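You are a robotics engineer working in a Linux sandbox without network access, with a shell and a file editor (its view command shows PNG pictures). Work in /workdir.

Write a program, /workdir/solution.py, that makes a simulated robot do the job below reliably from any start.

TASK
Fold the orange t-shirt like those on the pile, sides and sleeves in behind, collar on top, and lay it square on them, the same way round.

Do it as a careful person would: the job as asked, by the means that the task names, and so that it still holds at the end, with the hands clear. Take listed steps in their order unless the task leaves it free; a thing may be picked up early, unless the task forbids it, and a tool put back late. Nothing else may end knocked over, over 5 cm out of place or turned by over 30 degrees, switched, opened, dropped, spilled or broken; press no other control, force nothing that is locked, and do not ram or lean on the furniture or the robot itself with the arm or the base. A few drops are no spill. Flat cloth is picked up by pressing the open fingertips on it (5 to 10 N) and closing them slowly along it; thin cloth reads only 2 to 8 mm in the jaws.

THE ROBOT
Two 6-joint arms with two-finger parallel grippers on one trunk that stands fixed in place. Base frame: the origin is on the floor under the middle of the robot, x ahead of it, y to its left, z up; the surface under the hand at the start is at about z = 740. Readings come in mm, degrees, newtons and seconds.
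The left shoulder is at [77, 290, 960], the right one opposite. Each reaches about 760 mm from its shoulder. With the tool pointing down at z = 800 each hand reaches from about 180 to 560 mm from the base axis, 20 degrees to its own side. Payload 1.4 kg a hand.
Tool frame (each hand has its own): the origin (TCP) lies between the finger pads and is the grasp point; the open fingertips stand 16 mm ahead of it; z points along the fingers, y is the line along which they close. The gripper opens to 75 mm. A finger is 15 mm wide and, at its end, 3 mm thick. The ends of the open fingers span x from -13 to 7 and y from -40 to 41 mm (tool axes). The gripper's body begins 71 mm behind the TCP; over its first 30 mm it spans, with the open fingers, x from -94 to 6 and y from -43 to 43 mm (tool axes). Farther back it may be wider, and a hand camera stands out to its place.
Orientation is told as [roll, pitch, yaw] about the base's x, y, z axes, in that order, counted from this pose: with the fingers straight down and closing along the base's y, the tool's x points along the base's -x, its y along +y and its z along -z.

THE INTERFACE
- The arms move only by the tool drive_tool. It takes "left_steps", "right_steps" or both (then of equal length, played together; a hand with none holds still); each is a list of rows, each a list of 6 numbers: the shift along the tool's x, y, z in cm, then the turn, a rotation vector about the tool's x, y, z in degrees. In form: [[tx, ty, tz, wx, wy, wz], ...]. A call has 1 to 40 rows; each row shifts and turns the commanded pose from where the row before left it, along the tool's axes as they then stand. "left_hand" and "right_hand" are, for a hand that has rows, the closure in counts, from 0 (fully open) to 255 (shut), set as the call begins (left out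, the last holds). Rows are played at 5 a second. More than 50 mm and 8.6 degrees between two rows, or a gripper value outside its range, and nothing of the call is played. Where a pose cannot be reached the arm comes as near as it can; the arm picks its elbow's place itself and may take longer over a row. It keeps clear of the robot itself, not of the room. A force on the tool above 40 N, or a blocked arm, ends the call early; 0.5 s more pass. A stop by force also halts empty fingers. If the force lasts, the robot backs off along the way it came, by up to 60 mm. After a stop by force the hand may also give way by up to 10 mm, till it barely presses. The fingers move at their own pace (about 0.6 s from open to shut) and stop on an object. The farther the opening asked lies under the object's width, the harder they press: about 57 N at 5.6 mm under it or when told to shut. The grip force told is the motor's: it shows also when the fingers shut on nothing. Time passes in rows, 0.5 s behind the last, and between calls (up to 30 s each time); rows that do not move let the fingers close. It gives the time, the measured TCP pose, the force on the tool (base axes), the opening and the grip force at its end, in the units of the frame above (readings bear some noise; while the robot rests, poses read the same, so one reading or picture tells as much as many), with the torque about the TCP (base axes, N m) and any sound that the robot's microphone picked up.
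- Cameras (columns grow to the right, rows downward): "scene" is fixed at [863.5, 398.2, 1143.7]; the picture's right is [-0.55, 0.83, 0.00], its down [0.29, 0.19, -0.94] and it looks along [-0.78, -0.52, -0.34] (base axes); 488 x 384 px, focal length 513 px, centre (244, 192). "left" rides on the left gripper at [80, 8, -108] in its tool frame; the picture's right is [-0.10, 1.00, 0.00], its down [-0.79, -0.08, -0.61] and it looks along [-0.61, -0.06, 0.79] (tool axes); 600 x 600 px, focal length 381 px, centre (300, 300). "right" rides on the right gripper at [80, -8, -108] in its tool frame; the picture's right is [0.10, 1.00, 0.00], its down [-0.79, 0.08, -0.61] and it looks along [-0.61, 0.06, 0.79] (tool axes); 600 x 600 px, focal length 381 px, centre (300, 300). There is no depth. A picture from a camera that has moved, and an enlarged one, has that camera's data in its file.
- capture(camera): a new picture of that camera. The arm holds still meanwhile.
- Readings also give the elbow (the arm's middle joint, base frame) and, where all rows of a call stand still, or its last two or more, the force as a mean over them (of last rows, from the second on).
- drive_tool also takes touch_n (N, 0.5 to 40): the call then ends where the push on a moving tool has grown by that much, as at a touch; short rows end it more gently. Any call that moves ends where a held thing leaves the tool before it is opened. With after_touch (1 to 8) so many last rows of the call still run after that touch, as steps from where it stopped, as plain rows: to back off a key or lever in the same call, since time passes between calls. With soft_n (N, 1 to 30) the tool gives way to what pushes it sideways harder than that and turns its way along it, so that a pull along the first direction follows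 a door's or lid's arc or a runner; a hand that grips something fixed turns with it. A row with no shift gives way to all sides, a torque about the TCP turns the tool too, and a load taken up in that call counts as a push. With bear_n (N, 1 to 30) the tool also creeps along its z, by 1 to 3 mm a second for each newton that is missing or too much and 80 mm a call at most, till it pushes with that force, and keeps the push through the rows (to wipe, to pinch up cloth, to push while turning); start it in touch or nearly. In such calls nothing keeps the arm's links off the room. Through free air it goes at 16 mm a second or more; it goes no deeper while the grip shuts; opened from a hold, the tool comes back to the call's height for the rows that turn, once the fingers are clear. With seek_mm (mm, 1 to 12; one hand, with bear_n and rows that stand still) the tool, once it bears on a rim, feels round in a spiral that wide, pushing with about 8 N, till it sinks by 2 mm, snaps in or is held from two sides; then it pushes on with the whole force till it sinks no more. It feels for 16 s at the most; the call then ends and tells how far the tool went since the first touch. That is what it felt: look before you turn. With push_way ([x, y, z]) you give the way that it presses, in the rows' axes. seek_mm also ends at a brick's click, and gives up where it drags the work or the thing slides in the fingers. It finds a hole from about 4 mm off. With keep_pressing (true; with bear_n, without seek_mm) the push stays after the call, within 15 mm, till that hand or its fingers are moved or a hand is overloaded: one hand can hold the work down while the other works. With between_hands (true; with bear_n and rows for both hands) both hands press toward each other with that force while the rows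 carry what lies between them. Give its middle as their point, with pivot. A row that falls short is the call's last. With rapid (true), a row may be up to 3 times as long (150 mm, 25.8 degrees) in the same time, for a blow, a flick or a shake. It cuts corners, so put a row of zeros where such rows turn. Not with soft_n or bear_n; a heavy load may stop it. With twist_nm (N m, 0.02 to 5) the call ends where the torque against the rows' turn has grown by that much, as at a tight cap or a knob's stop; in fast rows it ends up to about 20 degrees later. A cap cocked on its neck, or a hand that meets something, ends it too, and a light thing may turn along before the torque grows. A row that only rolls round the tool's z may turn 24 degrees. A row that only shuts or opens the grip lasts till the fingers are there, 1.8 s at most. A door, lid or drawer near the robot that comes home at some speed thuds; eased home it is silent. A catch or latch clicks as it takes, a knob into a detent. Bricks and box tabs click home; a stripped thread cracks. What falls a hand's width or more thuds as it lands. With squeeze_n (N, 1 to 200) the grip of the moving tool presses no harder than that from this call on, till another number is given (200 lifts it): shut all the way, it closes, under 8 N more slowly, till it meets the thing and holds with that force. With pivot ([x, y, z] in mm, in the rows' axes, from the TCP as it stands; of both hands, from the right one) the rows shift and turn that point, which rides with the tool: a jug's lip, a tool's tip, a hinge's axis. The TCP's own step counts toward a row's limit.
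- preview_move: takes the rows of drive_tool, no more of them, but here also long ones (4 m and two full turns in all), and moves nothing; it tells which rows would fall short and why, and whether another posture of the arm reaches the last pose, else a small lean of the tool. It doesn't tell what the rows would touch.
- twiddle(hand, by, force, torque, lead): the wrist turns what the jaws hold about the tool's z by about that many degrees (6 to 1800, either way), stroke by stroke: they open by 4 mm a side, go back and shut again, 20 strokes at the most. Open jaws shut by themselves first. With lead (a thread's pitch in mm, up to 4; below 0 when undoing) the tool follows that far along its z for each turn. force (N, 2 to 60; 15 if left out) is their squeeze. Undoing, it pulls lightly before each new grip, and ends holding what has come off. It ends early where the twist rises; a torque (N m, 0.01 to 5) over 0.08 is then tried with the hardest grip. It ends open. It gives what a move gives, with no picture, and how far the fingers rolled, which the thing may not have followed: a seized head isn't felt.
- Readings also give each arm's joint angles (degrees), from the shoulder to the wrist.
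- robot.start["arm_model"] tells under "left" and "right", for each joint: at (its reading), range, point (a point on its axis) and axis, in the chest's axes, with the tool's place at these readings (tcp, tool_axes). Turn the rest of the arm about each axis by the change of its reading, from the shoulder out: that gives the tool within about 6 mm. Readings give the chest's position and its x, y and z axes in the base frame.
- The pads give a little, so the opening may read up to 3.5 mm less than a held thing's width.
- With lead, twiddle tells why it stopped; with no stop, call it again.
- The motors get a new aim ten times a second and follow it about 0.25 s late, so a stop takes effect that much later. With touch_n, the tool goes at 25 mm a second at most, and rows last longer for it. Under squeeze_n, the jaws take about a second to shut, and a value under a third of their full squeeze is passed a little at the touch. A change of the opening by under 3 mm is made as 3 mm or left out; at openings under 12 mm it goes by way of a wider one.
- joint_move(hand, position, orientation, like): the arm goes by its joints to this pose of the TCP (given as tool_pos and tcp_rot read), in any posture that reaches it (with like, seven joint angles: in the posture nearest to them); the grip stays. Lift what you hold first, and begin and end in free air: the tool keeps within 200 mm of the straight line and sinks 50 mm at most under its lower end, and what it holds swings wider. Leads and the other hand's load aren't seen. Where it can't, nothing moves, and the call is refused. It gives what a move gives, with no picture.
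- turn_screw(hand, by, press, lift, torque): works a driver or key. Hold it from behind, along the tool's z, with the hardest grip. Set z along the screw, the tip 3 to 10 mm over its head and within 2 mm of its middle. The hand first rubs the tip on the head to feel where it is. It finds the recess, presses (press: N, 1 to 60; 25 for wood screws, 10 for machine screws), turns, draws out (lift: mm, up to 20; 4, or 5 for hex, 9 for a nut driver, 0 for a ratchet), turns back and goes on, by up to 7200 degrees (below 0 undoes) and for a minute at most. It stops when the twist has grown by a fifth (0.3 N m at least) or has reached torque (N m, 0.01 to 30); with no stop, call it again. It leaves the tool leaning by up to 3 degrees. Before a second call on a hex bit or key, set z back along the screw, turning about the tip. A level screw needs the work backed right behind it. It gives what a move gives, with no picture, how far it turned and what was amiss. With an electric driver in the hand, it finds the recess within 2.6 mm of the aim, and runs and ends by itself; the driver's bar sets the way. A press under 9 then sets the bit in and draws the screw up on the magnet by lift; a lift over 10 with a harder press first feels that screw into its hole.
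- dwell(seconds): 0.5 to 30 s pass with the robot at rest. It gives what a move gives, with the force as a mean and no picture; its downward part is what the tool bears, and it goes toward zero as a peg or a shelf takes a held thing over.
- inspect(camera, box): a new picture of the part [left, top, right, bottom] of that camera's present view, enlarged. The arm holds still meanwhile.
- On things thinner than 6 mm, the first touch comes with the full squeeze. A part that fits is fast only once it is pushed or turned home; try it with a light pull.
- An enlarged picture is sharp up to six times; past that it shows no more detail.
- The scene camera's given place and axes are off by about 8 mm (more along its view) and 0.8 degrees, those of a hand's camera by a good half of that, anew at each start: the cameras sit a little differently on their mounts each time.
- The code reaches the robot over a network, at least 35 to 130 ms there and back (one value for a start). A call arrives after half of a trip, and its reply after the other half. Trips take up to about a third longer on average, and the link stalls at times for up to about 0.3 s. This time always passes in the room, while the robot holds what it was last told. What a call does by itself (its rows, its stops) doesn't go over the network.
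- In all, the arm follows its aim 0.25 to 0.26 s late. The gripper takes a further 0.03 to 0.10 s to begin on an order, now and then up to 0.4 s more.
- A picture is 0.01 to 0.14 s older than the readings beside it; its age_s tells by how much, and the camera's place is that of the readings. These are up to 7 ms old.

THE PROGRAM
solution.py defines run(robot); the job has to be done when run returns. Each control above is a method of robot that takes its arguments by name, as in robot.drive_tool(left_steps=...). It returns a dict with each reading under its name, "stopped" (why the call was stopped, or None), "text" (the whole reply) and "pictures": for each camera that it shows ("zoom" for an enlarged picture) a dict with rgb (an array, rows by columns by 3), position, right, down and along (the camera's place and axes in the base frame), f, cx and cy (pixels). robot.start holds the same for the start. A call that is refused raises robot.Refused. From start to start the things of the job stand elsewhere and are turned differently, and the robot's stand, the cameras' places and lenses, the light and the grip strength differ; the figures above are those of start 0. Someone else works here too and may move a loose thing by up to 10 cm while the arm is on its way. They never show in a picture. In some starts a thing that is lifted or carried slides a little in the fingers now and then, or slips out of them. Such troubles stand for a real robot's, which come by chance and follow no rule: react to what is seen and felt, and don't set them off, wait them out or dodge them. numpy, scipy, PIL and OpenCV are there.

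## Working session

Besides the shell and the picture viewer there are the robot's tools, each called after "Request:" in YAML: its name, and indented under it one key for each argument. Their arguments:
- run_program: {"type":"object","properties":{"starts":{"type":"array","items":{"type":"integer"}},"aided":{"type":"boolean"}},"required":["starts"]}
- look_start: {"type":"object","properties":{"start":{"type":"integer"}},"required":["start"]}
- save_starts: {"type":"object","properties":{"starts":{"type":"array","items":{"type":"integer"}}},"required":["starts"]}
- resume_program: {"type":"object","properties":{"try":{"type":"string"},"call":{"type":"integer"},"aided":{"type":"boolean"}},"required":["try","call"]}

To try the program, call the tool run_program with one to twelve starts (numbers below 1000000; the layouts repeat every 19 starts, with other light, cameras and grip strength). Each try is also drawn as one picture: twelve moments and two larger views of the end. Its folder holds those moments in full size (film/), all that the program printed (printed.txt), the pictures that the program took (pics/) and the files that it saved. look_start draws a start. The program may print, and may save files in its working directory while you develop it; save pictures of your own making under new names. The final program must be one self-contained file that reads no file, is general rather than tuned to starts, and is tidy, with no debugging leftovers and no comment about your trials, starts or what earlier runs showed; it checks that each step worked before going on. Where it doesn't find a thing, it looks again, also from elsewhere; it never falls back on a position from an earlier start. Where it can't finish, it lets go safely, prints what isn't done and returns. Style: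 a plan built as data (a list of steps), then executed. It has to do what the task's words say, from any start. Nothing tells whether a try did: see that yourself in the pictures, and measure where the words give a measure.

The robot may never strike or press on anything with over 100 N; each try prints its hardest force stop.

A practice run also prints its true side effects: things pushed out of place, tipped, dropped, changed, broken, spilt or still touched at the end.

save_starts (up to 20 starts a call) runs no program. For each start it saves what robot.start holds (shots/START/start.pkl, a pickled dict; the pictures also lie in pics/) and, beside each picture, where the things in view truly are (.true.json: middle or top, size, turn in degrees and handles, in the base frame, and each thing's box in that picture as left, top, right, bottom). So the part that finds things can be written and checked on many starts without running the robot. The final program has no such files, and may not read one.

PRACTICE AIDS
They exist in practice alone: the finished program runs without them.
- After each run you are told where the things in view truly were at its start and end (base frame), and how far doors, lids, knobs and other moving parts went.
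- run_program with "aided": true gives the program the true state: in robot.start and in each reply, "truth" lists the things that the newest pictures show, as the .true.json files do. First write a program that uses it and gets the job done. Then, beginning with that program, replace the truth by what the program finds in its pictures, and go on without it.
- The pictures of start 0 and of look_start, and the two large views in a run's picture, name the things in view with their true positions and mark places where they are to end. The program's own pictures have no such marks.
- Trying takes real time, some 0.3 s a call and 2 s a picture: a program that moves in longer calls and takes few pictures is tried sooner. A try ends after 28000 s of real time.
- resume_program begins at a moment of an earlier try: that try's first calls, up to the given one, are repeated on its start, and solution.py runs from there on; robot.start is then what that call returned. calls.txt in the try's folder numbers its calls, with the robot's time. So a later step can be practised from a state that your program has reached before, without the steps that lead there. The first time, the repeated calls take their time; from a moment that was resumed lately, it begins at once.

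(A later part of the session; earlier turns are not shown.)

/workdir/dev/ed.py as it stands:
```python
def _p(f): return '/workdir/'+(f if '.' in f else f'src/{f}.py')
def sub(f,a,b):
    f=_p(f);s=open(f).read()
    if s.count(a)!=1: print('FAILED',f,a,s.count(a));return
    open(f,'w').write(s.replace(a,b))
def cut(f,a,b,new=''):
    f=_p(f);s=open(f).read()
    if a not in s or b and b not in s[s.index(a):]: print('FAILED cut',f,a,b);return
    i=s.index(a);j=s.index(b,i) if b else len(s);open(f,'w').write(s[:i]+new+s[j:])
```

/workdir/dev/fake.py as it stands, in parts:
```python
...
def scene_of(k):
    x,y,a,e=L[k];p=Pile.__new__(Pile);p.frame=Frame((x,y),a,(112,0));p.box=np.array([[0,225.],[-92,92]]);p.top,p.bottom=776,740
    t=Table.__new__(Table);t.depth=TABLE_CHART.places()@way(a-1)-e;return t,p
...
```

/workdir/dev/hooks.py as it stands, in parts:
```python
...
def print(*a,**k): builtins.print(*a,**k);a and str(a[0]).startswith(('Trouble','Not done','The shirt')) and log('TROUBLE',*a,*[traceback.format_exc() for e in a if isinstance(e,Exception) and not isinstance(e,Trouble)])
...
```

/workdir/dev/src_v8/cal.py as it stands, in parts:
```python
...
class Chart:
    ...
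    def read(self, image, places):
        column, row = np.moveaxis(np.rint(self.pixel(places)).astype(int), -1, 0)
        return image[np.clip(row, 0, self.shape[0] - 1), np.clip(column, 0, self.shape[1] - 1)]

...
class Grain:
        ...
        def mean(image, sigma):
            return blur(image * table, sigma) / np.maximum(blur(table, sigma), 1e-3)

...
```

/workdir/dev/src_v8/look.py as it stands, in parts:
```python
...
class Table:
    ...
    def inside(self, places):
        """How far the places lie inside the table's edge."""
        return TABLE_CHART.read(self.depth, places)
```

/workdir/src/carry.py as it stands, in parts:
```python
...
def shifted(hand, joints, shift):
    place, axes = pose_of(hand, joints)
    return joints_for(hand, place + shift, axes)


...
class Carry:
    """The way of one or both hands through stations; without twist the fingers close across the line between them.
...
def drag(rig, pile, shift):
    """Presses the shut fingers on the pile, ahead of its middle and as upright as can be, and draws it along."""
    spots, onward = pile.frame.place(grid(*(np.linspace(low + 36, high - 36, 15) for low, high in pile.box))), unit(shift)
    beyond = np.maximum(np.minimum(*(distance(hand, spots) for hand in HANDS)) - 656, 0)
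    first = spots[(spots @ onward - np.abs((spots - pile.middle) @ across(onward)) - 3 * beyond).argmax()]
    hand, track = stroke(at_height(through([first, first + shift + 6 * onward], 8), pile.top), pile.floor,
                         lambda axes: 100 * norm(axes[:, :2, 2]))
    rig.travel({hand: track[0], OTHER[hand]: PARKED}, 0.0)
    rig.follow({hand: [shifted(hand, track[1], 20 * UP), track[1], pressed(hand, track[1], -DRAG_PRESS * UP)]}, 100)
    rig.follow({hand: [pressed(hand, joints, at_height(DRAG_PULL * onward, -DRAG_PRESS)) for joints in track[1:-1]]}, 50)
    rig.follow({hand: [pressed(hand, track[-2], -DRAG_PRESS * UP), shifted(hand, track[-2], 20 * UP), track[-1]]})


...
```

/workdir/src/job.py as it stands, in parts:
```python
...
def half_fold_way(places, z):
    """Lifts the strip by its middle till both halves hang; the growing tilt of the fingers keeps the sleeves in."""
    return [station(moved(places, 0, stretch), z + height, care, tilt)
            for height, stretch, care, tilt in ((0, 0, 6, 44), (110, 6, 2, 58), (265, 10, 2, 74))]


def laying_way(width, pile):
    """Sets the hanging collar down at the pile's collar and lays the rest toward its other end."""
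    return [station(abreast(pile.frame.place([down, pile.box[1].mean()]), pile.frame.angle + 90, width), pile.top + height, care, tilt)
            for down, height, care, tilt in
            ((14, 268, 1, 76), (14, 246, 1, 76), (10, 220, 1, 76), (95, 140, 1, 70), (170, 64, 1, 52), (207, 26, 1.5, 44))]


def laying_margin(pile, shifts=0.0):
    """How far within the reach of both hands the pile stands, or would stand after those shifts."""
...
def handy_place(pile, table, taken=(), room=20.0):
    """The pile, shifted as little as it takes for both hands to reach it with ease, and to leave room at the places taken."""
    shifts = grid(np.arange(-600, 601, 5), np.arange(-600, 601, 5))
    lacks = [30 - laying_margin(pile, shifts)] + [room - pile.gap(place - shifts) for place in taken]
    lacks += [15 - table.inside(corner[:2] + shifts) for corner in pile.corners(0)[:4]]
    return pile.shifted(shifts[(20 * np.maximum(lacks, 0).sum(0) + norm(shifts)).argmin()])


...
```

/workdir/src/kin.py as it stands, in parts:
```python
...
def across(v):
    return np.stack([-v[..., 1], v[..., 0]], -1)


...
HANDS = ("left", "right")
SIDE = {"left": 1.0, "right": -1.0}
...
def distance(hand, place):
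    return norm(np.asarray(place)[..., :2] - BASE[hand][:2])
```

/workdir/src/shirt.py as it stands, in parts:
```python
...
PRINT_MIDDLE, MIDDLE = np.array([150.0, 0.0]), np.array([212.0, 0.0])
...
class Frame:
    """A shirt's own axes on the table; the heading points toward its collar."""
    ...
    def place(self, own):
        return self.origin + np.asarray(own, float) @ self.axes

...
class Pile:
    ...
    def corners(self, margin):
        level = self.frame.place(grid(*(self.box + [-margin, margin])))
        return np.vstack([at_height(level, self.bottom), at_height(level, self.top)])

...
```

```bash
cd /workdir && cat dev/mk.sh; ls dev | tr '\n' ' '; cat dev/hooks.py 2>/dev/null; cat dev/harness.py 2>/dev/null; cat dev/e37.py; cat dev/t35.py
```

```text
cd /workdir; cat src/kin.py src/cal.py src/rig.py src/look.py src/shirt.py src/carry.py src/job.py src/plan.py dev/harness.py dev/hooks.py - > solution.py
arm0.py blk.py cal1.py cal2.py dry.py e2.py e3.py e36.py e37.py e4.py e5.py ed.py fake.py fin.py folds.sh harness.py hooks.py kin_old.py last.sh lg.sh m0.pkl m1.pkl m11.pkl m15.pkl m17.pkl m4.pkl mk.sh n0.pkl n1.pkl n11.pkl n15.pkl n17.pkl n4.pkl pk.py r1.py r2.py reach.py reach2.py rig_old.py sheet.py sk0.py sk1.py sk1_v1.py src_v1 src_v2 src_v3 src_v4 src_v5 src_v6 src_v7 src_v8 sum.sh t1.py t10.py t11.py t12.py t13.py t14.py t15.py t16.py t17.py t18.py t19.py t2.py t20.py t21.py t22.py t23.py t24.py t25.py t3.py t30.py t31.py t32.py t33.py t34.py t35.py t4.py t5.py t6.py t7.py t8.py t9.py tips.py u.py views.py x3.py x4.py # ---- dev hooks
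START=int(os.getcwd().split('start')[-1].split('_')[0]) if 'start' in os.getcwd() else 0
VAR=START//19
class _P(pickle.Pickler):
    def persistent_id(s,o):
        if isinstance(o,type) and globals().get(o.__name__) is o and o.__module__==Rig.__module__: return ('cls',o.__name__)
        if isinstance(o,(Spy,Grain)): return ('none',)
class _U(pickle.Unpickler):
    def persistent_load(s,p): return globals()[p[1]] if p[0]=='cls' else None
def dump(o,f):
    import gzip
    with gzip.open(f,'wb',1) as g: _P(g).dump(o)
def undump(f):
    import gzip
    return _U(gzip.open(f)).load()
def save(job):
    r=job.rig.robot;c=job.rig.calibration;keep=[(s.rgb,s.clear) for s in c.shots];rp=job.rig.reply;job.rig.reply={k:v for k,v in rp.items() if k!='pictures'}
    for s in c.shots: s.rgb=None
    dump((job,r.calls,r.tr),f'state_{r.calls:03d}.pkl');job.rig.reply=rp
    for s,k in zip(c.shots,keep): s.rgb=k[0]
def load_state(run,call):
    job,calls,tr=undump(f'/workdir/runs/{run}/state_{call:03d}.pkl');c=job.rig.calibration
    for s in c.shots: s.rgb=cv2.imread(s.file)
    c.grains=[Grain(s,c.table_z) for s in c.shots];return job,calls,tr
def resume(robot,run,call,folded=None):
    job,calls,tr=load_state(run,call);robot=job.rig.robot=Spy(robot);robot.calls=calls;robot.tr=tr;_RIG[0]=job.rig;_JOB[0]=job;job.folded=folded or job.folded;return job
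_JOB=[None]
def hook(cls,name):
    def deco(f):
        old=getattr(cls,name);setattr(cls,name,lambda *a,**k:f(old,*a,**k))
    return deco
@hook(Rig,'shot_of')
def _(old,s,h,p):
    x=old(s,h,p);x.file=os.path.abspath(f'shot_{len(s.calibration.shots):03d}.png');cv2.imwrite(x.file,x.rgb);return x
@hook(Job,'__init__')
def _(old,s,robot):
    old(s,Spy(robot));_RIG[0]=s.rig;_JOB[0]=s
def draw(job,view,frame=None,name=''):
    im=view.rgb.copy();ch=view.chart;t=job.rig.robot.tr
    for p in grid(range(0,1000,100),range(-800,800,100)): cv2.drawMarker(im,tuple(ch.pixel(p).astype(int).tolist()),(0,0,255) if p[0]==500 and p[1]==0 else (0,0,0),0,8,2)
    if frame is not None: cv2.polylines(im,[ch.pixel(frame.place(OUTLINE)).astype(np.int32)],True,(0,0,255),1)
    if job.pile: cv2.polylines(im,[ch.pixel(job.pile.corners(0)[[0,1,3,2]]).astype(np.int32)],True,(255,255,0),1)
    if t:
        for i,p in enumerate(t['own_corners']+[t['neck']]): cv2.putText(im,'hHsSn'[i],tuple((ch.pixel(p)+[-5,5]).astype(int).tolist()),0,.6,(255,255,255),2)
    show(im,f'{job.rig.robot.calls}{name}')
@hook(Job,'look')
def _(old,s,*a):
    old(s,*a);c=s.shirt;t=s.rig.robot.tr or {}
    log('LOOK',s.rig.robot.calls,_TAG[0][2:8],'mid',*((c.frame.place(MIDDLE),round(c.frame.angle)) if c.frame else (c.middle,)),'front',int(c.front_up),'print',round(c.print_score,2),'open',t.get('lies_open'),'top',t.get('top_z'),'held',s.edges_held[-1:],'band',int(s.band_is_flat()),
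        *(['\n  ends',*[c.ends(b).round() for b in(-68,-54,0,54,68)],'edges',*[c.span(c.frame,1,a).round() for a in range(60,410,80)],'pr',c.frame.own(c.print_frame.place(PRINT_MIDDLE))] if c.frame else []))
    draw(s,c.view,c.frame,_TAG[0][2:8]);save(s)
@hook(Job,'survey')
def _(old,s):
    try: old(s)
    finally:
        p=s.pile
        if p: log('PILE',p.middle,p.frame.angle,p.box.ravel(),round(p.top,1),'table',round(s.z,1),'WORK',*((s.work_place.place(MIDDLE),s.work_place.angle) if s.work_place else ()))
        if not s.shirt: save(s)
@hook(Carry,'pick_up')
def _(old,s,rig,*op):
    log('CARRY cost',round(float(s.cost),1),s.pinches)
    for i in s.marks: log('   ',*[np.round(stance_of(h,t[i])).astype(int) for h,t in s.tracks.items()])
    old(s,rig,*op);log('PICKED',[rig.width(h) for h in s.tracks])
def peek(rig,cams=('scene',)):
    for c in cams: show(rig.robot.capture(camera=c)['pictures'][c]['rgb'],'p'+c[0])
def final_view(job):
    draw(job,TopView(job.final,chart_around(job.pile.middle,200,.5),job.pile.top+12),None,'final');log('FINAL',job.rig.robot.tr)
def print(*a,**k): builtins.print(*a,**k);a and str(a[0]).startswith(('Trouble','Not done','The shirt')) and log('TROUBLE',*a,*[traceback.format_exc() for e in a if isinstance(e,Exception) and not isinstance(e,Trouble)])
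def go(job,limit=9,until=None,secs=1e9):
    for _ in range(limit):
        left=list(itertools.takewhile(lambda step: not step.is_done(job), PLAN[::-1]))[::-1]
        if not left or left[0].action is until: return True
        name=left[0].action.__name__
        if time.time()-_T0>secs+{'fold_second_side':120,'fold_and_lay':300}.get(name,0): return
        tag(f"  {name.replace('fold_','').ljust(6,'_')} real {time.time()-_T0:.0f}")
        job.attempt(getattr(Job,name))
_la=look_at
_SH=[]
def look_at(rig,places):
    r=_la(rig,places);_SH.extend(r);return r
@hook(Job,'faults')
def _(old,s):
    _SH.clear();r=old(s);shots=list(_SH)
    p=s.pile;h,f=locate_print(shots,p.middle,p.top+30);v=TopView(shots,chart_around(p.middle,260),p.top+18);rim=rim_of(patches_of(v,s.table)[0],v.chart)[0];o=p.frame.own(rim)
    log('PACKET',round(max(r),2),'rise',round(h-p.top),*((p.frame.own(f.place(PRINT_MIDDLE))-PRINT_MIDDLE,wrap(f.angle-p.frame.angle)) if f else ()),'out',round(p.gap(rim).max()),'collar/right',p.box[:,0]-o.min(0),'fold/left',o.max(0)-p.box[:,1])
    s.final=shots;final_view(s);save(s);return r
RUN=int(os.path.basename(os.getcwd())[:3]) if 'start' in os.getcwd() else 0
_ps=press_and_shut
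def press_and_shut(rig,goals,opening):
    _ps(rig,goals,opening);log('PINCH',opening,*[f'{h[0]}{rig.width(h)}' for h in goals])

def plog(s,w): log('PILEAT',w,s.pile.middle,round(s.pile.frame.angle,1),'margin',round(laying_margin(s.pile)),'off',s.pile.middle-(s.pile_as_found or s.pile).middle)
@hook(Job,'draw_pile')
def _(old,s,g):
    log('GOAL',g.middle);old(s,g);plog(s,'drawn');draw(s,TopView(_SH[-2:],chart_around(s.pile.middle,200,1),s.pile.top-10),None,'slid');save(s)
@hook(Job,'push_pile_back')
def _(old,s):
    old(s);plog(s,'pushed');draw(s,TopView(_SH[-2:],chart_around(s.pile.middle,200,1),s.pile.top-10+20*s.on_pile),None,'slid');save(s)

# ---- dev harness
import pickle,time,os,traceback,builtins
np.set_printoptions(suppress=True,linewidth=200,precision=1)
_T0=time.time(); _N=[0]; _TAG=['']; _RIG=[None]
def log(*a):
    with open('log.txt','a') as f: builtins.print(*a,file=f)
def tag(t): _TAG[0]=t; log('##',t)
def stance_of(hand, joints):
    place, axes = pose_of(hand, joints)
    yaw = heading(axes[:, 1]) - 90.0
    yaw = outward(hand, place) + wrap(yaw - outward(hand, place))
    return np.r_[place, yaw, math.degrees(math.atan2(axes[:2, 2] @ way(yaw), -axes[2, 2]))]
class Spy:
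    def __init__(s,robot):
        s.r=robot;s.Refused=robot.Refused;s.start=robot.start;s.last=robot.start;s.calls=0;s.tr=None;s.note(s.start)
    def note(s,r):
        for t in r.get('truth') or []:
            if t['name'].startswith('orange'): s.tr=t
    def drive_tool(s,**k):
        r=s.r.drive_tool(**k);s.last=r;s.calls+=1;s.note(r)
        o=f"{s.calls} real {time.time()-_T0:.0f} sim {r['time_s']} {(r['stopped'] or '')[:90]}"
        for h in HANDS:
            if h+'_steps' in k:
                g=_RIG[0];g.reply=r
                o+=f" | {h[0]}{len(k[h+'_steps'])} {np.round(stance_of(h,g.corrected(h,g.read_joints(h)))).astype(int)} miss {np.round(pose_of(h,g.joints(h))[0]-g.tip(h)).astype(int)} F {g.force(h)} w {g.width(h)}"
        log(o,*[f'{a}={b}' for a,b in k.items() if a[:4] not in('left','righ')],*[f'{a}: {b}' for a,b in r.items() if not a.startswith(('left_','right_','chest')) and 'joints allow' not in a and a not in('stopped','text','time_s','truth','pictures')])
        return r
    def keep(s,r,cam,key):
        s.calls+=1;s.note(r)
        return r
    def capture(s,camera): return s.keep(s.r.capture(camera=camera),camera,camera)
    def inspect(s,camera,box): return s.keep(s.r.inspect(camera=camera,box=box),camera,'zoom')
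    def joint_move(s,**k):
        r=s.r.joint_move(**k);s.last=r;s.calls+=1;s.note(r);log(s.calls,'joint_move',r['time_s'],r[k['hand']+'_tool_pos'],k);return r
    def dwell(s,**k):
        r=s.r.dwell(**k);s.last=r;s.calls+=1;s.note(r);return r
_V=[0]
def show(im,name=''):
    cv2.imwrite(f'view_{_V[0]:02d}_{name}.png',im[:,:,::-1]);_V[0]+=1
def run(robot):
    job=Job(robot);job.attempt(Job.survey);job.attempt(Job.find_shirt);rig=job.rig
    a={h:rig.read_pose(h)[0] for h in HANDS};rig.adrift.update(HANDS);rig.take_readings_as_orders(HANDS);rig.anchor();log('ANCHOR',[rig.read_pose(h)[0]-a[h] for h in HANDS],rig.adrift)
    if START%19==11: job.attempt(lambda j:j.draw_pile(j.pile.shifted(np.array([60.,90]))))
    else: job.attempt(Job.draw_pile_aside if START%19==15 else Job.draw_pile_nearer)
    log('LEFT',execute(TIDYING,job))
from fake import *
import fake,sys
exec(open('/workdir/dev/t33.py').read().split('for k in map')[0].split('\n',3)[3])
fake.NEAR=float(sys.argv[1])
for k,n in ((15,14),(1,5),(11,4)):
  t,p=scene_of(k);p=p.shifted(np.array([-7.,-8]));q0=place_aside(p,t);q0=handy_place(p,t) if q0 is p else q0;rng=np.random.default_rng(1);o=[]
  for _ in range(n):
    c=rng.uniform(90,150);q=q0.shifted(0);q.frame=Frame(q0.middle+rng.normal(0,8,2),q.frame.angle+rng.uniform(-6,6)+{15:4,1:-6,11:-2}[k],q.box.mean(1));seq=''
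    for i in range(10):
        if norm(q.middle-p.middle)<22: break
        try: h,tr=pushing_stroke(q,p)
        except Trouble as e: seq+='!';break
        a,b=pose_of(h,tr[[1,-3]])[0][:,:2];a=a+30*unit(b-a);w=q.frame.own(a)-q.box.mean(1);seq+='H' if w[0]>110 else 'C' if w[0]<-110 else 'L' if w[1]>0 else 'R'
        q=sim(q,a+rng.normal(0,7,2),b-a+rng.normal(0,5,2),c)
    o.append(f'{seq}:{norm(q.middle-p.middle):.0f}/{q.frame.angle-p.frame.angle:.0f}')
  print(sys.argv[1],k,*o,flush=True)
```

```bash
cd /workdir && cat src/shirt.py src/look.py
```

```text
# ---------------------------------------------------------------- the shirt as seen from above
# Places on a shirt are (down, side): mm from the collar's tips toward the hem, and to the left of its middle.

def mirrored(half):
    half = np.array(half, float)
    return np.vstack([half, half[::-1] * [1, -1]])


OUTLINE = mirrored([[11, 0], [9, 38], [0, 54], [15, 66], [48, 134], [114, 248], [187, 200], [174, 161], [424, 157]])
EYE = np.array([[101.0, 33.0], [131.0, 46.5], [131.0, 18.0]])
PRINT = [EYE, EYE * [1, -1], mirrored([[135, 0], [147, 6.5]]),
         mirrored([[164, 14], [171, 25], [160, 35], [153, 55], [183, 38], [192, 16], [183, 9]])]
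PRINT_MIDDLE, MIDDLE = np.array([150.0, 0.0]), np.array([212.0, 0.0])
SHIRT_LENGTH, BODY_SIDE = 424.0, 158.0
STRIP_SIDE, RIM_STEP, PRINT_FOUND = 88.0, 5.0, 0.62


class Frame:
    """A shirt's own axes on the table; the heading points toward its collar."""

    def __init__(self, place, angle, own=(0.0, 0.0)):
        self.angle, self.up, self.left = float(angle), way(angle), across(way(angle))
        self.axes = np.array([-self.up, self.left])
        self.origin = np.asarray(place, float)[:2] - np.asarray(own) @ self.axes

    def place(self, own):
        return self.origin + np.asarray(own, float) @ self.axes

    def own(self, places):
        return (np.asarray(places)[..., :2] - self.origin) @ self.axes.T

    def carried(self, before, after):
        """This frame, moved along with another."""
        return Frame(after.place(before.own(self.origin)), wrap(self.angle + after.angle - before.angle))


def find_print(ink, chart):
    """The frame in which the chest print matches the dark pixels best, and how well (0 to 1)."""
    def stencil(angle, step):
        patch = Chart((-75 - step / 2,) * 2, (72, 72), step)
        frame = Frame((0, 0), angle, PRINT_MIDDLE)
        return blur(sum(patch.fill(frame.place(shape)) for shape in PRINT), 2.0 / step)

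    def best_of(image, high, step, angles):
        found = []
        for angle in angles:
            mark = stencil(angle, step)
            score = 2 * cv2.matchTemplate(image, mark, cv2.TM_CCORR) / (
                cv2.matchTemplate(image ** 2, np.ones_like(mark), cv2.TM_CCORR) + (mark ** 2).sum())
            found.append((score.max(), angle, high - 72 - step * np.array(np.unravel_index(score.argmax(), score.shape))))
        return max(found, key=lambda one: one[0])

    image, high = np.pad(blur(ink, 2.0 / chart.step), 100), chart.high + 100 * chart.step
    _, angle, place = best_of(image[::3, ::3], high, 3 * chart.step, range(0, 360, 8))
    row, column = np.maximum((high - place - 82) / chart.step, 0).astype(int)
    size = int(168 / chart.step)
    score, angle, place = best_of(image[row:row + size, column:column + size], high - chart.step * np.array([row, column]),
                                  chart.step, angle + np.arange(-7, 7.1, 0.5))
    return Frame(place, wrap(angle), PRINT_MIDDLE), float(score)


def rim_of(mask, chart):
    """Points round a mask's outer edge, evenly spaced, and the outward normal at each."""
    contour = max(cv2.findContours(mask.astype(np.uint8), cv2.RETR_EXTERNAL, cv2.CHAIN_APPROX_NONE)[0], key=len)
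    line = ndimage.gaussian_filter1d(chart.place(contour[:, 0]), 3.0 / chart.step, axis=0, mode="wrap")
    length = np.r_[0.0, np.cumsum(norm(np.diff(line, axis=0)))]
    points = np.column_stack([np.interp(np.arange(0, length[-1], RIM_STEP), length, column) for column in line.T])
    return points, -across(unit(np.roll(points, -1, 0) - np.roll(points, 1, 0)))


def turned(points, angle):
    return points @ np.array([way(angle), across(way(angle))])


def fit_outline(rim, normals, guess, folded):
    """The frame near the guess in which the rim best follows the outline of a flat shirt with those sides folded."""
    chart = chart_around((0, 0), 300)
    shape = chart.fill(Frame((0, 0), 0, MIDDLE).place(OUTLINE))
    for side in folded:
        shape &= side * chart.places()[..., 1] < STRIP_SIDE
    outline, outward_normals = rim_of(shape, chart)
    tree, place, angle = cKDTree(np.c_[rim, 25 * normals]), guess.place(MIDDLE), guess.angle
    for tolerance in (16.0, 12.0, 9.0, 9.0):
        arms = turned(outline, angle)
        gap, nearest = tree.query(np.c_[place + arms, 25 * turned(outward_normals, angle)])
        weight, normal = np.exp(-0.5 * (gap / tolerance) ** 2), normals[nearest]
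        slopes = np.c_[normal, np.radians(dot(across(arms), normal))]
        change = np.linalg.solve(slopes.T * weight @ slopes + 3 * np.eye(3),
                                 slopes.T * weight @ dot(rim[nearest] - place - arms, normal))
        place, angle = place + change[:2], angle + change[2]
    return Frame(place, wrap(angle), MIDDLE)


class Cloth:
    """One patch of orange cloth in a top view."""

    def __init__(self, view, mask, folded=()):
        self.view, self.chart, self.mask = view, view.chart, mask
        self.rim, self.normals = rim_of(mask, self.chart)
        self.middle = self.chart.place(np.argwhere(mask).mean(0)[::-1])
        self.depth = cv2.distanceTransform(mask.astype(np.uint8), cv2.DIST_L2, 5) * self.chart.step
        ink = view.ink & (self.depth > 8)
        self.front_up = ink.sum() * self.chart.step ** 2 > 600
        self.print_frame, self.print_score = find_print(ink, self.chart)
        self.frame = fit_outline(self.rim, self.normals, self.print_frame, folded) if self.print_score > PRINT_FOUND else None

    @property
    def print_offset(self):
        return self.frame.own(self.print_frame.place(PRINT_MIDDLE)) - PRINT_MIDDLE

    def unseen_rim(self):
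        return self.rim[~self.chart.read(self.view.seen, self.rim + 8 * self.normals)]

    def inset(self, depth):
        """Points that lie that far inside the rim."""
        return np.vstack([rim_of(part, self.chart)[0] for part in parts_of(self.depth > depth, self.chart, 100)])

    def span(self, frame, axis, at):
        """Where the cloth begins and ends along one axis of a frame, on a line at that value of the other."""
        own = np.moveaxis(np.meshgrid(np.arange(-330.0, 520.0), at + np.arange(-8, 9, 4)), 0, -1)
        inside = self.chart.read(self.mask, frame.place(own[..., ::-1] if axis else own))
        return np.median([line[on, 0][[0, -1]] if on.any() else [np.nan] * 2 for line, on in zip(own, inside)], 0)

    def ends(self, side):
        return self.span(self.frame, 0, side)

    def edge(self, side, down):
        """How far the cloth reaches out to one side (1 or -1)."""
        return side * self.span(self.frame, 1, down)[int(side > 0)]


def patches_of(view, table):
    """Masks of the patches of cloth on the table, largest first."""
    solid = cv2.morphologyEx(view.cloth.astype(np.uint8), cv2.MORPH_CLOSE, disc(14 / view.chart.step)) > 0
    mask = (view.cloth | solid & ~view.table) & (table.inside(view.chart.places()) > -6)
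    return parts_of(cv2.morphologyEx(mask.astype(np.uint8), cv2.MORPH_OPEN, disc(2)), view.chart, 6000)


def sightings(shots, guess, z):
    """The camera's place and the print's frame at that height for each shot that shows it, from the nearest on."""
    found = []
    for shot in sorted(shots, key=lambda shot: norm(shot.position[:2] - guess)):
        view = TopView([shot], chart_around(guess, 220), z)
        near_cloth = cv2.erode(cv2.dilate(view.cloth.astype(np.uint8), disc(20)), disc(28)) > 0
        frame, score = find_print(view.ink & near_cloth, view.chart)
        if score > PRINT_FOUND:
            found.append((shot.position, frame))
    return found


def locate_print(shots, guess, z):
    """The height near z at which the lines of sight to a print meet, and its frame there (None if none is seen)."""
    found = sightings(shots, guess, z)
    for _ in range(2):
        if len(found) > 1:
            spots = np.array([frame.place(PRINT_MIDDLE) for _, frame in found])
            lenses = np.array([lens for lens, _ in found])
            slants = (lenses[:, :2] - spots) / (lenses[:, 2:] - z)
            slants -= slants.mean(0)
            z -= (slants * spots).sum() / ((slants ** 2).sum() + 0.01)
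            found = sightings(shots, guess, z)
    return z, found[0][1] if found else None


class Pile:
    """The folded shirts: a box in the frame of the top one's print."""

    def __init__(self, shots, guess, table, table_z):
        self.bottom = table_z
        self.top, self.frame = locate_print(shots, guess, table_z + 35)
        if self.frame is None:
            raise Trouble("the pile is not to be seen")
        view, below = (TopView(shots, chart_around(guess, 260), z) for z in (self.top - 4, table_z + 8))
        view.table |= below.table
        view.cloth &= ~view.table
        face = Cloth(view, max(patches_of(view, table), key=lambda mask: view.chart.read(mask, self.frame.place(PRINT_MIDDLE))))
        self.box = np.array([np.mean([face.span(self.frame, 0, side) for side in (-50, 50)], 0),
                             np.mean([face.span(self.frame, 1, down) for down in (60, 120, 180)], 0)])
        if not (np.abs(self.gap(face.rim)).mean() < 7 and self.size.max() < 0.62 * SHIRT_LENGTH):
            raise Trouble("this cloth is not folded")

    def follow(self, shots):
        """Takes note if the shots show that the pile has been shifted."""
        for _, frame in sightings(shots, self.middle, self.top)[:1]:
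            shift, turn_by = norm(frame.place(PRINT_MIDDLE) - self.frame.place(PRINT_MIDDLE)), abs(wrap(frame.angle - self.frame.angle))
            if shift < 130 and turn_by < 30 and (shift > 10 or turn_by > 4):
                self.frame = frame

    @property
    def middle(self):
        return self.frame.place(self.box.mean(1))

    @property
    def size(self):
        return np.ptp(self.box, axis=1)

    def shifted(self, shift):
        other = copy.copy(self)
        other.frame = Frame(self.frame.origin + shift, self.frame.angle)
        return other

    def corners(self, margin):
        level = self.frame.place(grid(*(self.box + [-margin, margin])))
        return np.vstack([at_height(level, self.bottom), at_height(level, self.top)])

    def gap(self, places):
        """How far the places lie outside the pile."""
        out = np.abs(self.frame.own(places) - self.box.mean(1)) - self.size / 2
        return norm(np.maximum(out, 0)) + np.minimum(out.max(-1), 0)

    def floor(self, places):
        return np.where(self.gap(places) < 30, self.top, self.bottom)


# ---------------------------------------------------------------- looking at the table

CAMERA_AXES = np.array([[0.0, -0.79, -0.61], [1.0, 0.0, 0.0], [0.0, -0.61, 0.79]])


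def view_quality(hand, joints, spots):
    """How well the hand's camera would see each spot, from 0 to 1."""
    lens, axes = pose_of(hand, joints, LENS)
    rays = spots - lens[:, None]
    v = rays @ (axes @ turn([0, 0, 5.7 * SIDE[hand]]) @ CAMERA_AXES)
    x, y = v[..., 0] / np.maximum(v[..., 2], 1), v[..., 1] / np.maximum(v[..., 2], 1)
    seen = (np.abs(x) < 0.74) & (y > -0.74) & (y < -0.22 + np.maximum(np.abs(x) - 0.42, 0))
    return seen * (unit(rays)[..., 2] ** 2)


def viewpoint(rig, hand, spots, seen, other):
    """Joint angles from which the hand adds most to what is seen of the spots."""
    chance = np.random.default_rng(0)
    low, high = np.array([-100, -30, 45, 20, 35, -110]), np.array([85, 60, 120, 80, 145, 110])
    joints, now = chance.uniform(low, high, (1200, 6)), rig.joints(hand)
    for scatter in (12.0, 7.0, 4.0, 2.0):
        quality = view_quality(hand, joints, spots)
        tip = pose_of(hand, joints)[0]
        score = (np.maximum(quality, seen) + 0.25 * quality).mean(1) - np.abs(joints - now).max(1) / 1500
        score -= np.maximum(0, rig.table_z + 200 - tip[:, 2]) / 100
        top = np.argsort(-score)[:250]
        gap = np.minimum(arms_gap({hand: joints[top], OTHER[hand]: other}), trunk_gap(hand, joints[top]))
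        best = joints[top[np.argsort(np.maximum(0, 70 - gap) / 100 - score[top])[:25]]]
        joints = np.r_[best, np.clip(np.repeat(best, 20, 0) + chance.normal(0, scatter, (500, 6)), low, high)]
    return best[0]


ASIDE = np.array([-5.0, -22.0, 100.0, 78.0, 90.0, 0.0])
OVERLOOK = np.array([40.0, -15.0, 90.0, 80.0, 122.0, -110.0])


def look_at(rig, places):
    """One shot of the places from each hand."""
    spots = at_height(places, rig.table_z)
    first = min(HANDS, key=lambda hand: abs(distance(hand, spots.mean(0)) - 480))
    goals = {first: viewpoint(rig, first, spots, 0.0, ASIDE)}
    goals[OTHER[first]] = viewpoint(rig, OTHER[first], spots, view_quality(first, goals[first][None], spots), goals[first])
    rig.travel(goals, FULL_OPENING)
    rig.anchor()
    return [shot for shot in map(rig.shoot, HANDS) if shot.trusted]


def around(centre, radius):
    offsets = grid(np.linspace(-1, 1, 9), np.linspace(-1, 1, 9))
    return np.asarray(centre)[:2] + offsets[norm(offsets) < 1.1] * radius


class TopView:
    """Shots joined into one view from straight above, leaving out what a box with the hidden corners covers."""

    def __init__(self, shots, chart, z, hidden=None):
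        self.chart = chart
        self.rgb = np.zeros(chart.shape + (3,), np.uint8)
        self.table, self.cloth = np.zeros(chart.shape, bool), np.zeros(chart.shape, bool)
        best = np.zeros(chart.shape, np.float32)
        for shot in shots:
            steep = shot.steepness() * (True if hidden is None else ~shot.silhouette(hidden))
            kinds = np.dstack([*colours(shot.rgb), steep > 0]).astype(np.float32)
            rgb, steep, kinds = shot.laid_on(chart, z, shot.rgb, steep, kinds)
            inside = kinds[..., 2] > 0.99
            better = inside & (steep > best)
            self.rgb[better], best[better] = rgb[better], steep[better]
            self.cloth |= inside & (kinds[..., 0] > 0.5)
            self.table |= inside & (kinds[..., 1] > 0.5)
        self.cloth &= ~self.table
        self.seen = best > 0
        red, _, blue = cv2.split(blur(self.rgb, 0.8) + 1)
        patch = np.ones((int(36 / chart.step),) * 2, np.uint8)
        self.ink = (self.seen & ~self.table & (red < 0.72 * cv2.morphologyEx(red, cv2.MORPH_CLOSE, patch))
                    & (blue / red > 1.3 * cv2.morphologyEx(blue / red, cv2.MORPH_OPEN, patch)))


def chart_around(centre, radius, step=1.0):
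    return Chart(np.asarray(centre) - radius, np.asarray(centre) + radius, step)


def parts_of(mask, chart, least_area):
    """The connected parts of a mask with their holes filled, largest first."""
    contours = cv2.findContours(mask.astype(np.uint8), cv2.RETR_EXTERNAL, cv2.CHAIN_APPROX_NONE)[0]
    return [cv2.fillPoly(np.zeros(mask.shape, np.uint8), [contour], 1) > 0
            for contour in sorted(contours, key=cv2.contourArea, reverse=True)
            if cv2.contourArea(contour) * chart.step ** 2 > least_area]


class Table:
    """The table top, as far as it has been seen."""

    def __init__(self, shots, z):
        view = TopView(shots, TABLE_CHART, z)
        parts = parts_of(cv2.morphologyEx(view.table.astype(np.uint8), cv2.MORPH_OPEN, disc(4)), TABLE_CHART, 50000)
        if not parts:
            raise Trouble("the table is not to be seen")
        top = cv2.fillPoly(np.zeros(TABLE_CHART.shape, np.uint8), [cv2.convexHull(np.argwhere(parts[0].T))], 1)
        self.depth = (ndimage.distance_transform_edt(top) - ndimage.distance_transform_edt(1 - top)) * TABLE_CHART.step

    def inside(self, places):
        """How far the places lie inside the table's edge."""
        return TABLE_CHART.read(self.depth, places)
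```

```bash
cd /workdir && python3 - <<'E'
exec(open('dev/ed.py').read())
sub('carry',"first = spots[(spots @ onward - np.abs((spots - pile.middle) @ across(onward)) - 3 * beyond).argmax()]","first = spots[(spots @ onward - 3 * np.abs((spots - pile.middle) @ across(onward)) - 6 * beyond).argmax()]")
E
sed -i 's/{15:4,1:-6,11:-2}/{15:0,1:-6,11:-2}/' dev/t35.py; sh dev/mk.sh </dev/null; cd dev; cat t33.py; (timeout 280 python3 t35.py 0.8 & timeout 280 python3 t33.py 1 15 17 11; wait)
```

```text
from fake import *
import fake,sys
fake.room_beside=lambda p,s=0.: p.gap(np.array([450.,130])-s)
def sim(p,first,shift,c):
    f=p.frame;m=p.middle;a=f.angle;n=20;q=first.copy()
    for _ in range(n):
        v=shift/n;r=q-m;w=(r[0]*v[1]-r[1]*v[0])/(c*c+r@r);m=m+v-w*across(r);a+=math.degrees(w);q=q+v
    p=p.shifted(0);p.frame=Frame(m,a,p.box.mean(1));return p
for k in map(int,sys.argv[1:]):
  t,p=scene_of(k);q0=place_aside(p,t);q0=handy_place(p,t) if q0 is p else q0;print(k,'room',fake.room_beside(p),'park',q0.middle)
  shift=q0.middle-p.middle;spots=p.frame.place(grid(*(np.linspace(low + 36, high - 36, 15) for low, high in p.box)));beyond = np.maximum(np.minimum(*(distance(hand, spots) for hand in HANDS)) - 656, 0);first = spots[(spots @ unit(shift) - np.abs((spots - p.middle) @ across(unit(shift))) - 3 * beyond).argmax()]
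  line=at_height(through([first,first+shift],8),p.top+5);h,tr=stroke(line,p.floor,lambda axes:100*norm(axes[:,:2,2]))
  print('  drag',h,first,'tilt',round(math.degrees(math.acos(-pose_of(h,tr[1])[1][2,2]))),tr[1].round())
  for c in (90,140):
    q=sim(p,first,shift,c);print('  parked',q.middle,round(q.frame.angle),'margin',round(laying_margin(q)),'room',round(fake.room_beside(q)))
    for i in range(9):
        if norm(q.middle-p.middle)<22: break
        t0=time.time()
        try: h,tr=pushing_stroke(q,p)
        except Trouble as e: print(e);break
        a,b=pose_of(h,tr[[1,-3]])[0][:,:2];a=a+30*unit(b-a);o=q.frame.own(a)-q.box.mean(1);q=sim(q,a,b-a,c)
        print('     ',h,o.round(),round(norm(b-a)),'tilt',round(math.degrees(math.acos(-pose_of(h,tr[1])[1][2,2]))),tr[1].round(),'->',(q.middle-p.middle).round(),round(q.frame.angle-p.frame.angle),round(time.time()-t0,1))
1 room 335.246002115978 park [ 668.7 -104.4]
  drag right [ 695.2 -150.5] tilt 28 [ 18.  74.  36.  42.  91. -99.]
  parked [ 670.1 -123.9] 34 margin 34 room 242
      right [112.  -0.] 85 tilt 43 [  3.  45. 114. -21.  77.  60.] -> [-50.  48.] -1 0.0
      right [-0. 92.] 69 tilt 50 [ 33.  74.  54.   4. 106. -36.] -> [-1. -1.] -1 0.0
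  parked [ 670.  -117.4] 38 margin 33 room 238
      right [112.  23.] 45 tilt 37 [  6.  44. 110. -10.  79.  60.] -> [-77.  33.] -7 0.0
      right [75. 92.] 83 tilt 50 [ 36.  60.  82.  -1. 124. -16.] -> [-3.  4.] 0 0.0
15 room 36.34223995266447 park [661.7 -82.4]
  drag right [629.2  50.2] tilt 32 [ 29.  73.  41.  34.  93. 105.]
  parked [662.6 -82.1] 45 margin 35 room 208
      right [ 90. -92.] 85 tilt 50 [-5. 73. 54. 14. 57. 16.] -> [  43. -121.] -14 0.5
      right [ 45. -92.] 85 tilt 43 [ 5. 76. 46. 20. 67. 48.] -> [ 29. -40.] -21 0.5
      right [ 30. -92.] 45 tilt 37 [15. 77. 44. 24. 78. 83.] -> [15. -3.] -29 0.9
  parked [662.2 -82.2] 45 margin 36 room 208
      right [ 90. -92.] 85 tilt 50 [-5. 73. 53. 14. 57. 16.] -> [  32. -119.] -9 0.5
      right [ 45. -92.] 85 tilt 37 [ 6. 77. 44. 27. 70. 71.] -> [ 11. -37.] -11 0.4
      right [ 30. -92.] 39 tilt 37 [14. 83. 32. 32. 71. 74.] -> [-0. -0.] -11 1.1
17 room 333.4936205945226 park [ 642.7 -130.4]
  drag right [ 677.4 -166.5] tilt 24 [  16.   70.   42.   44.   90. -100.]
  parked [ 642.4 -130.7] 46 margin 33 room 228
      right [-0. 92.] 85 tilt 50 [ 39.  59.  83.  -1. 124. -15.] -> [-15.  15.] 0 0.0
  parked [ 642.5 -130.5] 46 margin 32 room 228
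      right [-0. 92.] 85 tilt 50 [ 39.  59.  83.  -1. 124. -15.] -> [-15.  15.] 0 0.0
11 room 646.6917534868635 park [ 347.6 -311.7]
  drag right [ 178.7 -528.8] tilt 0 [-67.  21. 126.  34.  90.  27.]
  parked [ 344.9 -309.8] -47 margin 29 room 316
      right [-0. 92.] 85 tilt 18 [ 20.  50.  88.  43. 108.  -5.] -> [135. 209.] -3 0.0
      right [-0. 92.] 85 tilt 37 [ 19.  52.  95.  51. 123.  20.] -> [ 72. 152.] -3 0.0
      right [-0. 92.] 85 tilt 43 [  7.  42. 113.  50. 126.  77.] -> [10. 94.] -3 0.0
      right [45. 92.] 45 tilt 43 [ -7.  40. 124.  51. 117.  73.] -> [-8. 53.] -2 0.0
      right [15. 92.] 31 tilt 50 [-12.  37. 128.  42. 133.  77.] -> [-28.  30.] 0 0.3
      right [112. -58.] 41 tilt 32 [-129.   41.  118.   53.   87.   85.] -> [ 4. 15.] 6 1.3
  parked [ 345.7 -310.4] -46 margin 29 room 317
      right [-0. 92.] 85 tilt 18 [ 20.  50.  88.  43. 108.  -5.] -> [137. 208.] -2 0.0
      right [ 0. 92.] 85 tilt 37 [ 19.  52.  94.  51. 123.  20.] -> [ 75. 149.] -2 0.0
      right [ 0. 92.] 85 tilt 37 [  3.  44. 107.  52. 119.  57.] -> [14. 90.] -2 0.0
      right [45. 92.] 45 tilt 43 [ -8.  40. 124.  51. 117.  72.] -> [-5. 49.] -1 0.0
      right [15. 92.] 31 tilt 50 [-13.  38. 128.  42. 134.  77.] -> [-26.  26.] 0 0.0
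      right [112. -47.] 37 tilt 37 [-128.   44.  115.   57.   87.   84.] -> [3. 7.] 3 0.9
0.8 15 HH!:120/4 RRR:19/-22 RRR!:24/-23 RRR:6/-20 RRR!:23/-21 RRR:21/-8 RRR:19/-31 RRR:13/-28 RRR:7/-19 RRR:18/-26 RRR:3/-7 HH!:121/2 RRR:11/-12 RRR:15/-25
0.8 1 LL:3/-1 LL:5/-2 LH:21/-2 LL:12/-0 LL:10/-2
0.8 11 LLLLHL:2/0 LLLLLH:8/4 LLLLH:10/2 LLLL:7/5
```

```bash
cd /workdir && python3 - <<'E'
exec(open('dev/ed.py').read())
sub('job',"lacks += [15 - table.inside(corner[:2] + shifts)","lacks += [-10 - table.inside(corner[:2] + shifts)")
E
sed -i 's/((15,14),(1,5),(11,4))/((15,14),(1,3),(11,2))/' dev/t35.py; sh dev/mk.sh </dev/null; cd dev; (timeout 280 python3 t35.py 0.8 & timeout 280 python3 t35.py 1.5; wait); python3 t33.py 15 11 1 17| grep room
```

```text
1.5 15 HH!:131/4 RRR:9/-28 RRR:10/-33 RRR:20/-24 RRRR:20/-34 RRRR:13/-26 RRRH:7/-19 RRRH:18/-13 RRR:4/-25 RRRRH:16/-14 HH!:124/4 RRRR:3/-31 RRRRH:16/-20 RRR:11/-27
1.5 1 LLHL:4/1 LHLL:1/1 LHL:15/-1
1.5 11 LLLLLLH:12/2 LLLLL!:62/-6
0.8 15 HH!:120/4 RRR:19/-22 RRR!:24/-23 RRR:6/-20 RRR!:23/-21 RRR:21/-8 RRR:19/-31 RRR:13/-28 RRR:7/-19 RRR:18/-26 RRR:3/-7 HH!:121/2 RRR:11/-12 RRR:15/-25
0.8 1 LL:3/-1 LL:5/-2 LH:21/-2
0.8 11 LLLLHL:2/0 LLLLLH:8/4
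15 room 36.34223995266447 park [661.7 -82.4]
  parked [662.6 -82.1] 45 margin 35 room 208
  parked [662.2 -82.2] 45 margin 36 room 208
11 room 646.6917534868635 park [ 347.6 -311.7]
  parked [ 344.9 -309.8] -47 margin 29 room 316
  parked [ 345.7 -310.4] -46 margin 29 room 317
1 room 335.246002115978 park [ 668.7 -104.4]
  parked [ 670.1 -123.9] 34 margin 34 room 242
  parked [ 670.  -117.4] 38 margin 33 room 238
17 room 333.4936205945226 park [ 642.7 -130.4]
  parked [ 642.4 -130.7] 46 margin 33 room 228
  parked [ 642.5 -130.5] 46 margin 32 room 228
```

```bash
cd /workdir && python3 - <<'E'
exec(open('dev/ed.py').read())
sub('job',"lacks += [-10 - table.inside(corner[:2] + shifts) for corner in pile.corners(0)[:4]]","""lacks += [lack for corner in pile.corners(0)[:4, :2] for lack in (
        -table.inside(corner + shifts), np.minimum(*(distance(hand, corner + shifts) for hand in HANDS)) - 740)]""")
E
sh dev/mk.sh </dev/null; cd dev; (timeout 280 python3 t35.py 0.8 & timeout 280 python3 t35.py 0.5; wait); python3 t33.py 15 11 1 17| grep room; python3 t32.py 15 1 17 11
```

```text
0.5 15 RRH:5/-1 RRR:20/-10 RRR:6/-12 RRH:21/-5 RRH:14/-2 RRH:15/3 RRH:6/-1 RRH:16/-6 RRRH:19/1 RRRH:11/-10 RRRLH:13/-2 RRH:2/-4 RRH:8/-3 RRRH:12/-8
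0.5 1 HL:4/0 HL:3/-1 HL:7/-3
0.8 15 RRH:5/-1 RRR:20/-10 RRR:6/-12 RRRH:15/-1 RRH:12/-1 RRRH:20/0 RRH:3/-2 RRH:8/-1 RRH:17/-3 RRRH:9/-1 RRH:7/-0 RRRH:16/-4 RRH:8/-3 RRRH:12/-8
0.8 1 HL:4/0 HL:3/-1 HLL:5/-2
0.5 11 LLLLL:11/-1 LLLLH:7/-0
0.8 11 LLLLHL:2/0 LLLLLH:8/4
15 room 36.34223995266447 park [ 631.7 -107.4]
  parked [ 628.3 -107.5] 48 margin 54 room 199
  parked [ 629.3 -107.5] 48 margin 55 room 200
11 room 646.6917534868635 park [ 347.6 -311.7]
  parked [ 344.9 -309.8] -47 margin 29 room 316
  parked [ 345.7 -310.4] -46 margin 29 room 317
1 room 335.246002115978 park [ 633.7 -139.4]
  parked [ 634.7 -147. ] 41 margin 33 room 238
  parked [ 634.4 -144.6] 43 margin 33 room 235
17 room 333.4936205945226 park [ 632.7 -140.4]
  parked [ 631.6 -141.9] 44 margin 35 room 230
  parked [ 632.1 -141.2] 45 margin 34 room 229
15 margin 56 park [616.7 -87.4] [-4.  24.7] work [500 170]@16 6.0 gap 59.0 inside [359.7 441.  -11.5  69.8]
  x2 6 x3 26s <the arms would be in each other's way>
     away 250 [480 270]@150 26 in 96.0 gap 67.0     away 420 [460 300]@170 11 in -15.0 gap 41.0     away 260 [480 270]@150 26 in 91.0 gap 65.0
     toward 250 [480 250]@-30 18 in 86.0 gap 29.0     toward 420 [480 260]@-20 13 in -8.0 gap -7.0     toward 260 [440 190]@10 12 in -47.0 gap 56.0
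     away 250 [480 290]@150 26 in 110.0 gap 56.0     away 420 [460 320]@170 12 in -1.0 gap 30.0     away 260 [480 290]@150 26 in 105.0 gap 55.0
     toward 250 [480 260]@-30 19 in 93.0 gap 12.0     toward 420 [480 260]@-20 13 in -8.0 gap -31.0     toward 260 [440 190]@10 12 in -47.0 gap 35.0
1 margin -82 park [ 633.7 -139.4] [111.3 108. ] work [480 140]@16 3.3 gap 91.0 inside [379.4 460.7   8.1  89.4]
  x2 5 x3 10 39
     away 250 [480 140]@165 10 in 21.0 gap 96.0     away 420 [480 180]@175 8 in -34.0 gap 70.0     away 260 [480 220]@155 25 in 97.0 gap 156.0
     toward 250 [470 160]@-15 13 in 36.0 gap 96.0     toward 420 [480 210]@-15 12 in 5.0 gap 82.0     toward 260 [450 120]@15 12 in -33.0 gap 108.0
     away 250 [480 260]@150 24 in 144.0 gap 83.0     away 420 [470 280]@170 9 in 33.0 gap 44.0     away 260 [480 260]@150 23 in 139.0 gap 82.0
     toward 250 [470 210]@-20 14 in 82.0 gap 24.0     toward 420 [480 210]@-15 12 in 5.0 gap -26.0     toward 260 [440 130]@15 12 in -33.0 gap 44.0
17 margin -74 park [ 632.7 -140.4] [ 12.3 106.3] work [460 120]@24 3.9 gap 96.0 inside [472.3 535.9  76.3 140. ]
  x2 3 x3 11 40
     away 250 [480 140]@165 10 in 121.0 gap 94.0     away 420 [480 180]@175 7 in 66.0 gap 68.0     away 260 [480 220]@155 25 in 197.0 gap 154.0
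     toward 250 [470 100]@-10 12 in 85.0 gap 53.0     toward 420 [480 120]@-10 10 in 37.0 gap 12.0     toward 260 [450  30]@20 13 in 6.0 gap 54.0
     away 250 [480 260]@150 24 in 244.0 gap 83.0     away 420 [470 280]@170 9 in 133.0 gap 44.0     away 260 [480 260]@150 24 in 239.0 gap 82.0
     toward 250 [470 210]@-20 14 in 182.0 gap 24.0     toward 420 [460 190]@-10 10 in 73.0 gap -32.0     toward 260 [430 120]@15 <the left hand cannot reach [209. 195. 762.]> in 53.0 gap 38.0
11 margin -143 park [ 347.6 -311.7] [ 40.2 329.6] work [480  10]@48 6.8 gap 26.0 inside [147.6 -23.9 170.6  -0.9]
  x2 8 x3 19s 41s
     away 250 [ 480 -180]@200 13 in 4.0 gap 179.0     away 420 [ 480 -190]@185 9 in -82.0 gap 119.0     away 260 [ 460 -140]@170 9 in -82.0 gap 224.0
     toward 250 [ 480 -220]@25 16 in 52.0 gap 175.0     toward 420 [ 480 -260]@20 14 in -8.0 gap 106.0     toward 260 [ 480 -250]@30 18 in 82.0 gap 157.0
     away 250 [ 510 -120]@200 10 in -17.0 gap -87.0     away 420 [ 520 -150]@190 9 in -79.0 gap -44.0     away 260 [ 460 -140]@170 9 in -82.0 gap -54.0
     toward 250 [550 -60]@5 15 in -49.0 gap 6.0     toward 420 [ 530 -160]@20 12 in -43.0 gap -25.0     toward 260 [ 540 -170]@30 14 in 68.0 gap -37.0
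```

```bash
cd /workdir/dev && cat > t36.py <<'E'
from fake import *
import sys
t,p=scene_of(1)
for a in map(int,sys.argv[1:]):
  print('heading',a)
  for x in (700,670,640,610,580):
    o=[]
    for y in (100,0,-60,-100,-140,-180):
        q=p.shifted(0);q.frame=Frame((x,y),a,p.box.mean(1))
        st=half_fold_way({h:Frame((480,140),16,MIDDLE).place([220,48*SIDE[h]]) for h in HANDS},740.)
        try: c=Carry(st+laying_way(st[-1][4],q),q.floor).cost;o.append(f'{c:5.0f}')
        except Trouble as e: o.append('  arm' if 'other' in str(e) else '  rch')
        o[-1]+=f'({laying_margin(q):4.0f})'
    print(x,*o,flush=True)
E
(timeout 500 python3 t36.py 45 35 > /tmp/a & timeout 500 python3 t36.py 52 25 >/tmp/b; wait); cat /tmp/a /tmp/b; sed -n '/^def plan_tracks/,/^class/p' ../src/kin.py ../src/rig.py | head -90
```

```text
heading 45
700   rch( -76)   rch( -30)   rch(  -8)    76(   5)    48( -15)    48( -42)
670   rch( -50)   rch(  -3)    40(  21)    40(  34)    41(   7)    43( -21)
640   rch( -25)    37(  24)   arm(  48)    39(  56)    39(  29)    42(   0)
610    33(   0)   arm(  51)   arm(  76)   arm(  78)    40(  50)    39(  20)
580    28(  25)   arm(  77)   arm( 104)   arm(  99)   arm(  70)    37(  40)
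heading 35
700   rch( -71)   rch( -27)   rch(  -6)    37(   6)    39(  -0)    46( -27)
670   rch( -45)    34(   1)    36(  23)    38(  35)    36(  22)    38(  -5)
640   rch( -19)    33(  28)   arm(  51)   arm(  64)    34(  44)    36(  16)
610    27(   7)   arm(  55)   arm(  79)   arm(  92)    35(  66)    34(  36)
580    27(  32)   arm(  82)   arm( 107)   arm( 115)    54(  86)    32(  56)
heading 52
700   rch( -78)   rch( -31)   rch(  -7)    90(  -1)    73( -27)    58( -54)
670   rch( -53)   rch(  -4)    43(  21)    40(  22)    45(  -5)    48( -33)
640   rch( -27)   arm(  23)   arm(  48)    45(  45)    43(  17)    45( -12)
610   rch(  -3)   arm(  50)   arm(  76)   arm(  66)    46(  38)    45(   8)
580    31(  22)   arm(  76)   arm( 103)   arm(  87)   arm(  58)    45(  27)
heading 25
700   rch( -63)   rch( -21)    36(  -1)    34(  10)    42(  -4)   rch( -22)
670   rch( -36)    29(   7)    32(  28)    34(  39)    32(  23)    34(   4)
640   rch( -10)    29(  35)   arm(  56)   arm(  68)    29(  50)    33(  30)
610    25(  16)   arm(  62)   arm(  85)   arm(  95)    31(  76)    30(  51)
580    26(  41)   arm(  89)   arm( 113)   arm( 121)    51( 100)    28(  71)
def plan_tracks(paths, floor, start=None):
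    """The cheapest joint tracks along the hands' waypoints that keep the arms apart, and their cost."""
    options = [[Postures(hand, waypoint, floor) for waypoint in path] for hand, path in paths.items()]
    for hand, line in zip(paths if start else (), options):
        line[0].costs = [cost + (norm(line[0].joints - start[hand]) / 20) ** 2 for cost in line[0].costs]
    crowding = [np.maximum(0, ARMS_GAP - both[0].gaps(both[1])) ** 2 / 12 if len(both) == 2 else 0.0
                for both in zip(*options)]
    steps = [[line[k].steps_from(line[k - 1]) for k in range(1, len(line))] for line in options]
    best = None
    for flips in np.ndindex((2,) * len(paths)):
        totals = []
        for k, both in enumerate(zip(*options)):
            total = totals[-1] if k else 0.0
            if k and len(both) == 1:
                total = (steps[0][k - 1] + total).min(1)
            elif k:
                rows, columns = (np.argsort(total.min(axis))[:40] for axis in (1, 0))
                total = (steps[0][k - 1][:, rows, None] + total[np.ix_(rows, columns)]).min(1)
                total = (total[:, :, None] + steps[1][k - 1].T[columns]).min(1)
            totals.append(total + crowding[k] + sum(np.ix_(*(one.costs[flip] for one, flip in zip(both, flips)))))
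        if best is None or totals[-1].min() < best[-1].min():
            best = totals
    if best[-1].min() > 100:
        raise Trouble("the hands would wring the cloth or meet each other")
    picks = []
    for k in reversed(range(len(best))):
        onward = sum(np.ix_(*(line[k][pick] for line, pick in zip(steps, picks[0])))) if picks else 0.0
        picks.insert(0, np.unravel_index((best[k] + onward).argmin(), best[k].shape))
    tracks = {hand: np.array([one.joints[pick[i]] for one, pick in zip(options[i], picks)]) for i, hand in enumerate(paths)}
    if len(tracks) == 2 and arms_gap({hand: through(track, 3) for hand, track in tracks.items()}).min() < ARMS_GAP - 12:
        raise Trouble("the arms would be in each other's way")
    return tracks, best[-1].min()


class Rig:
```

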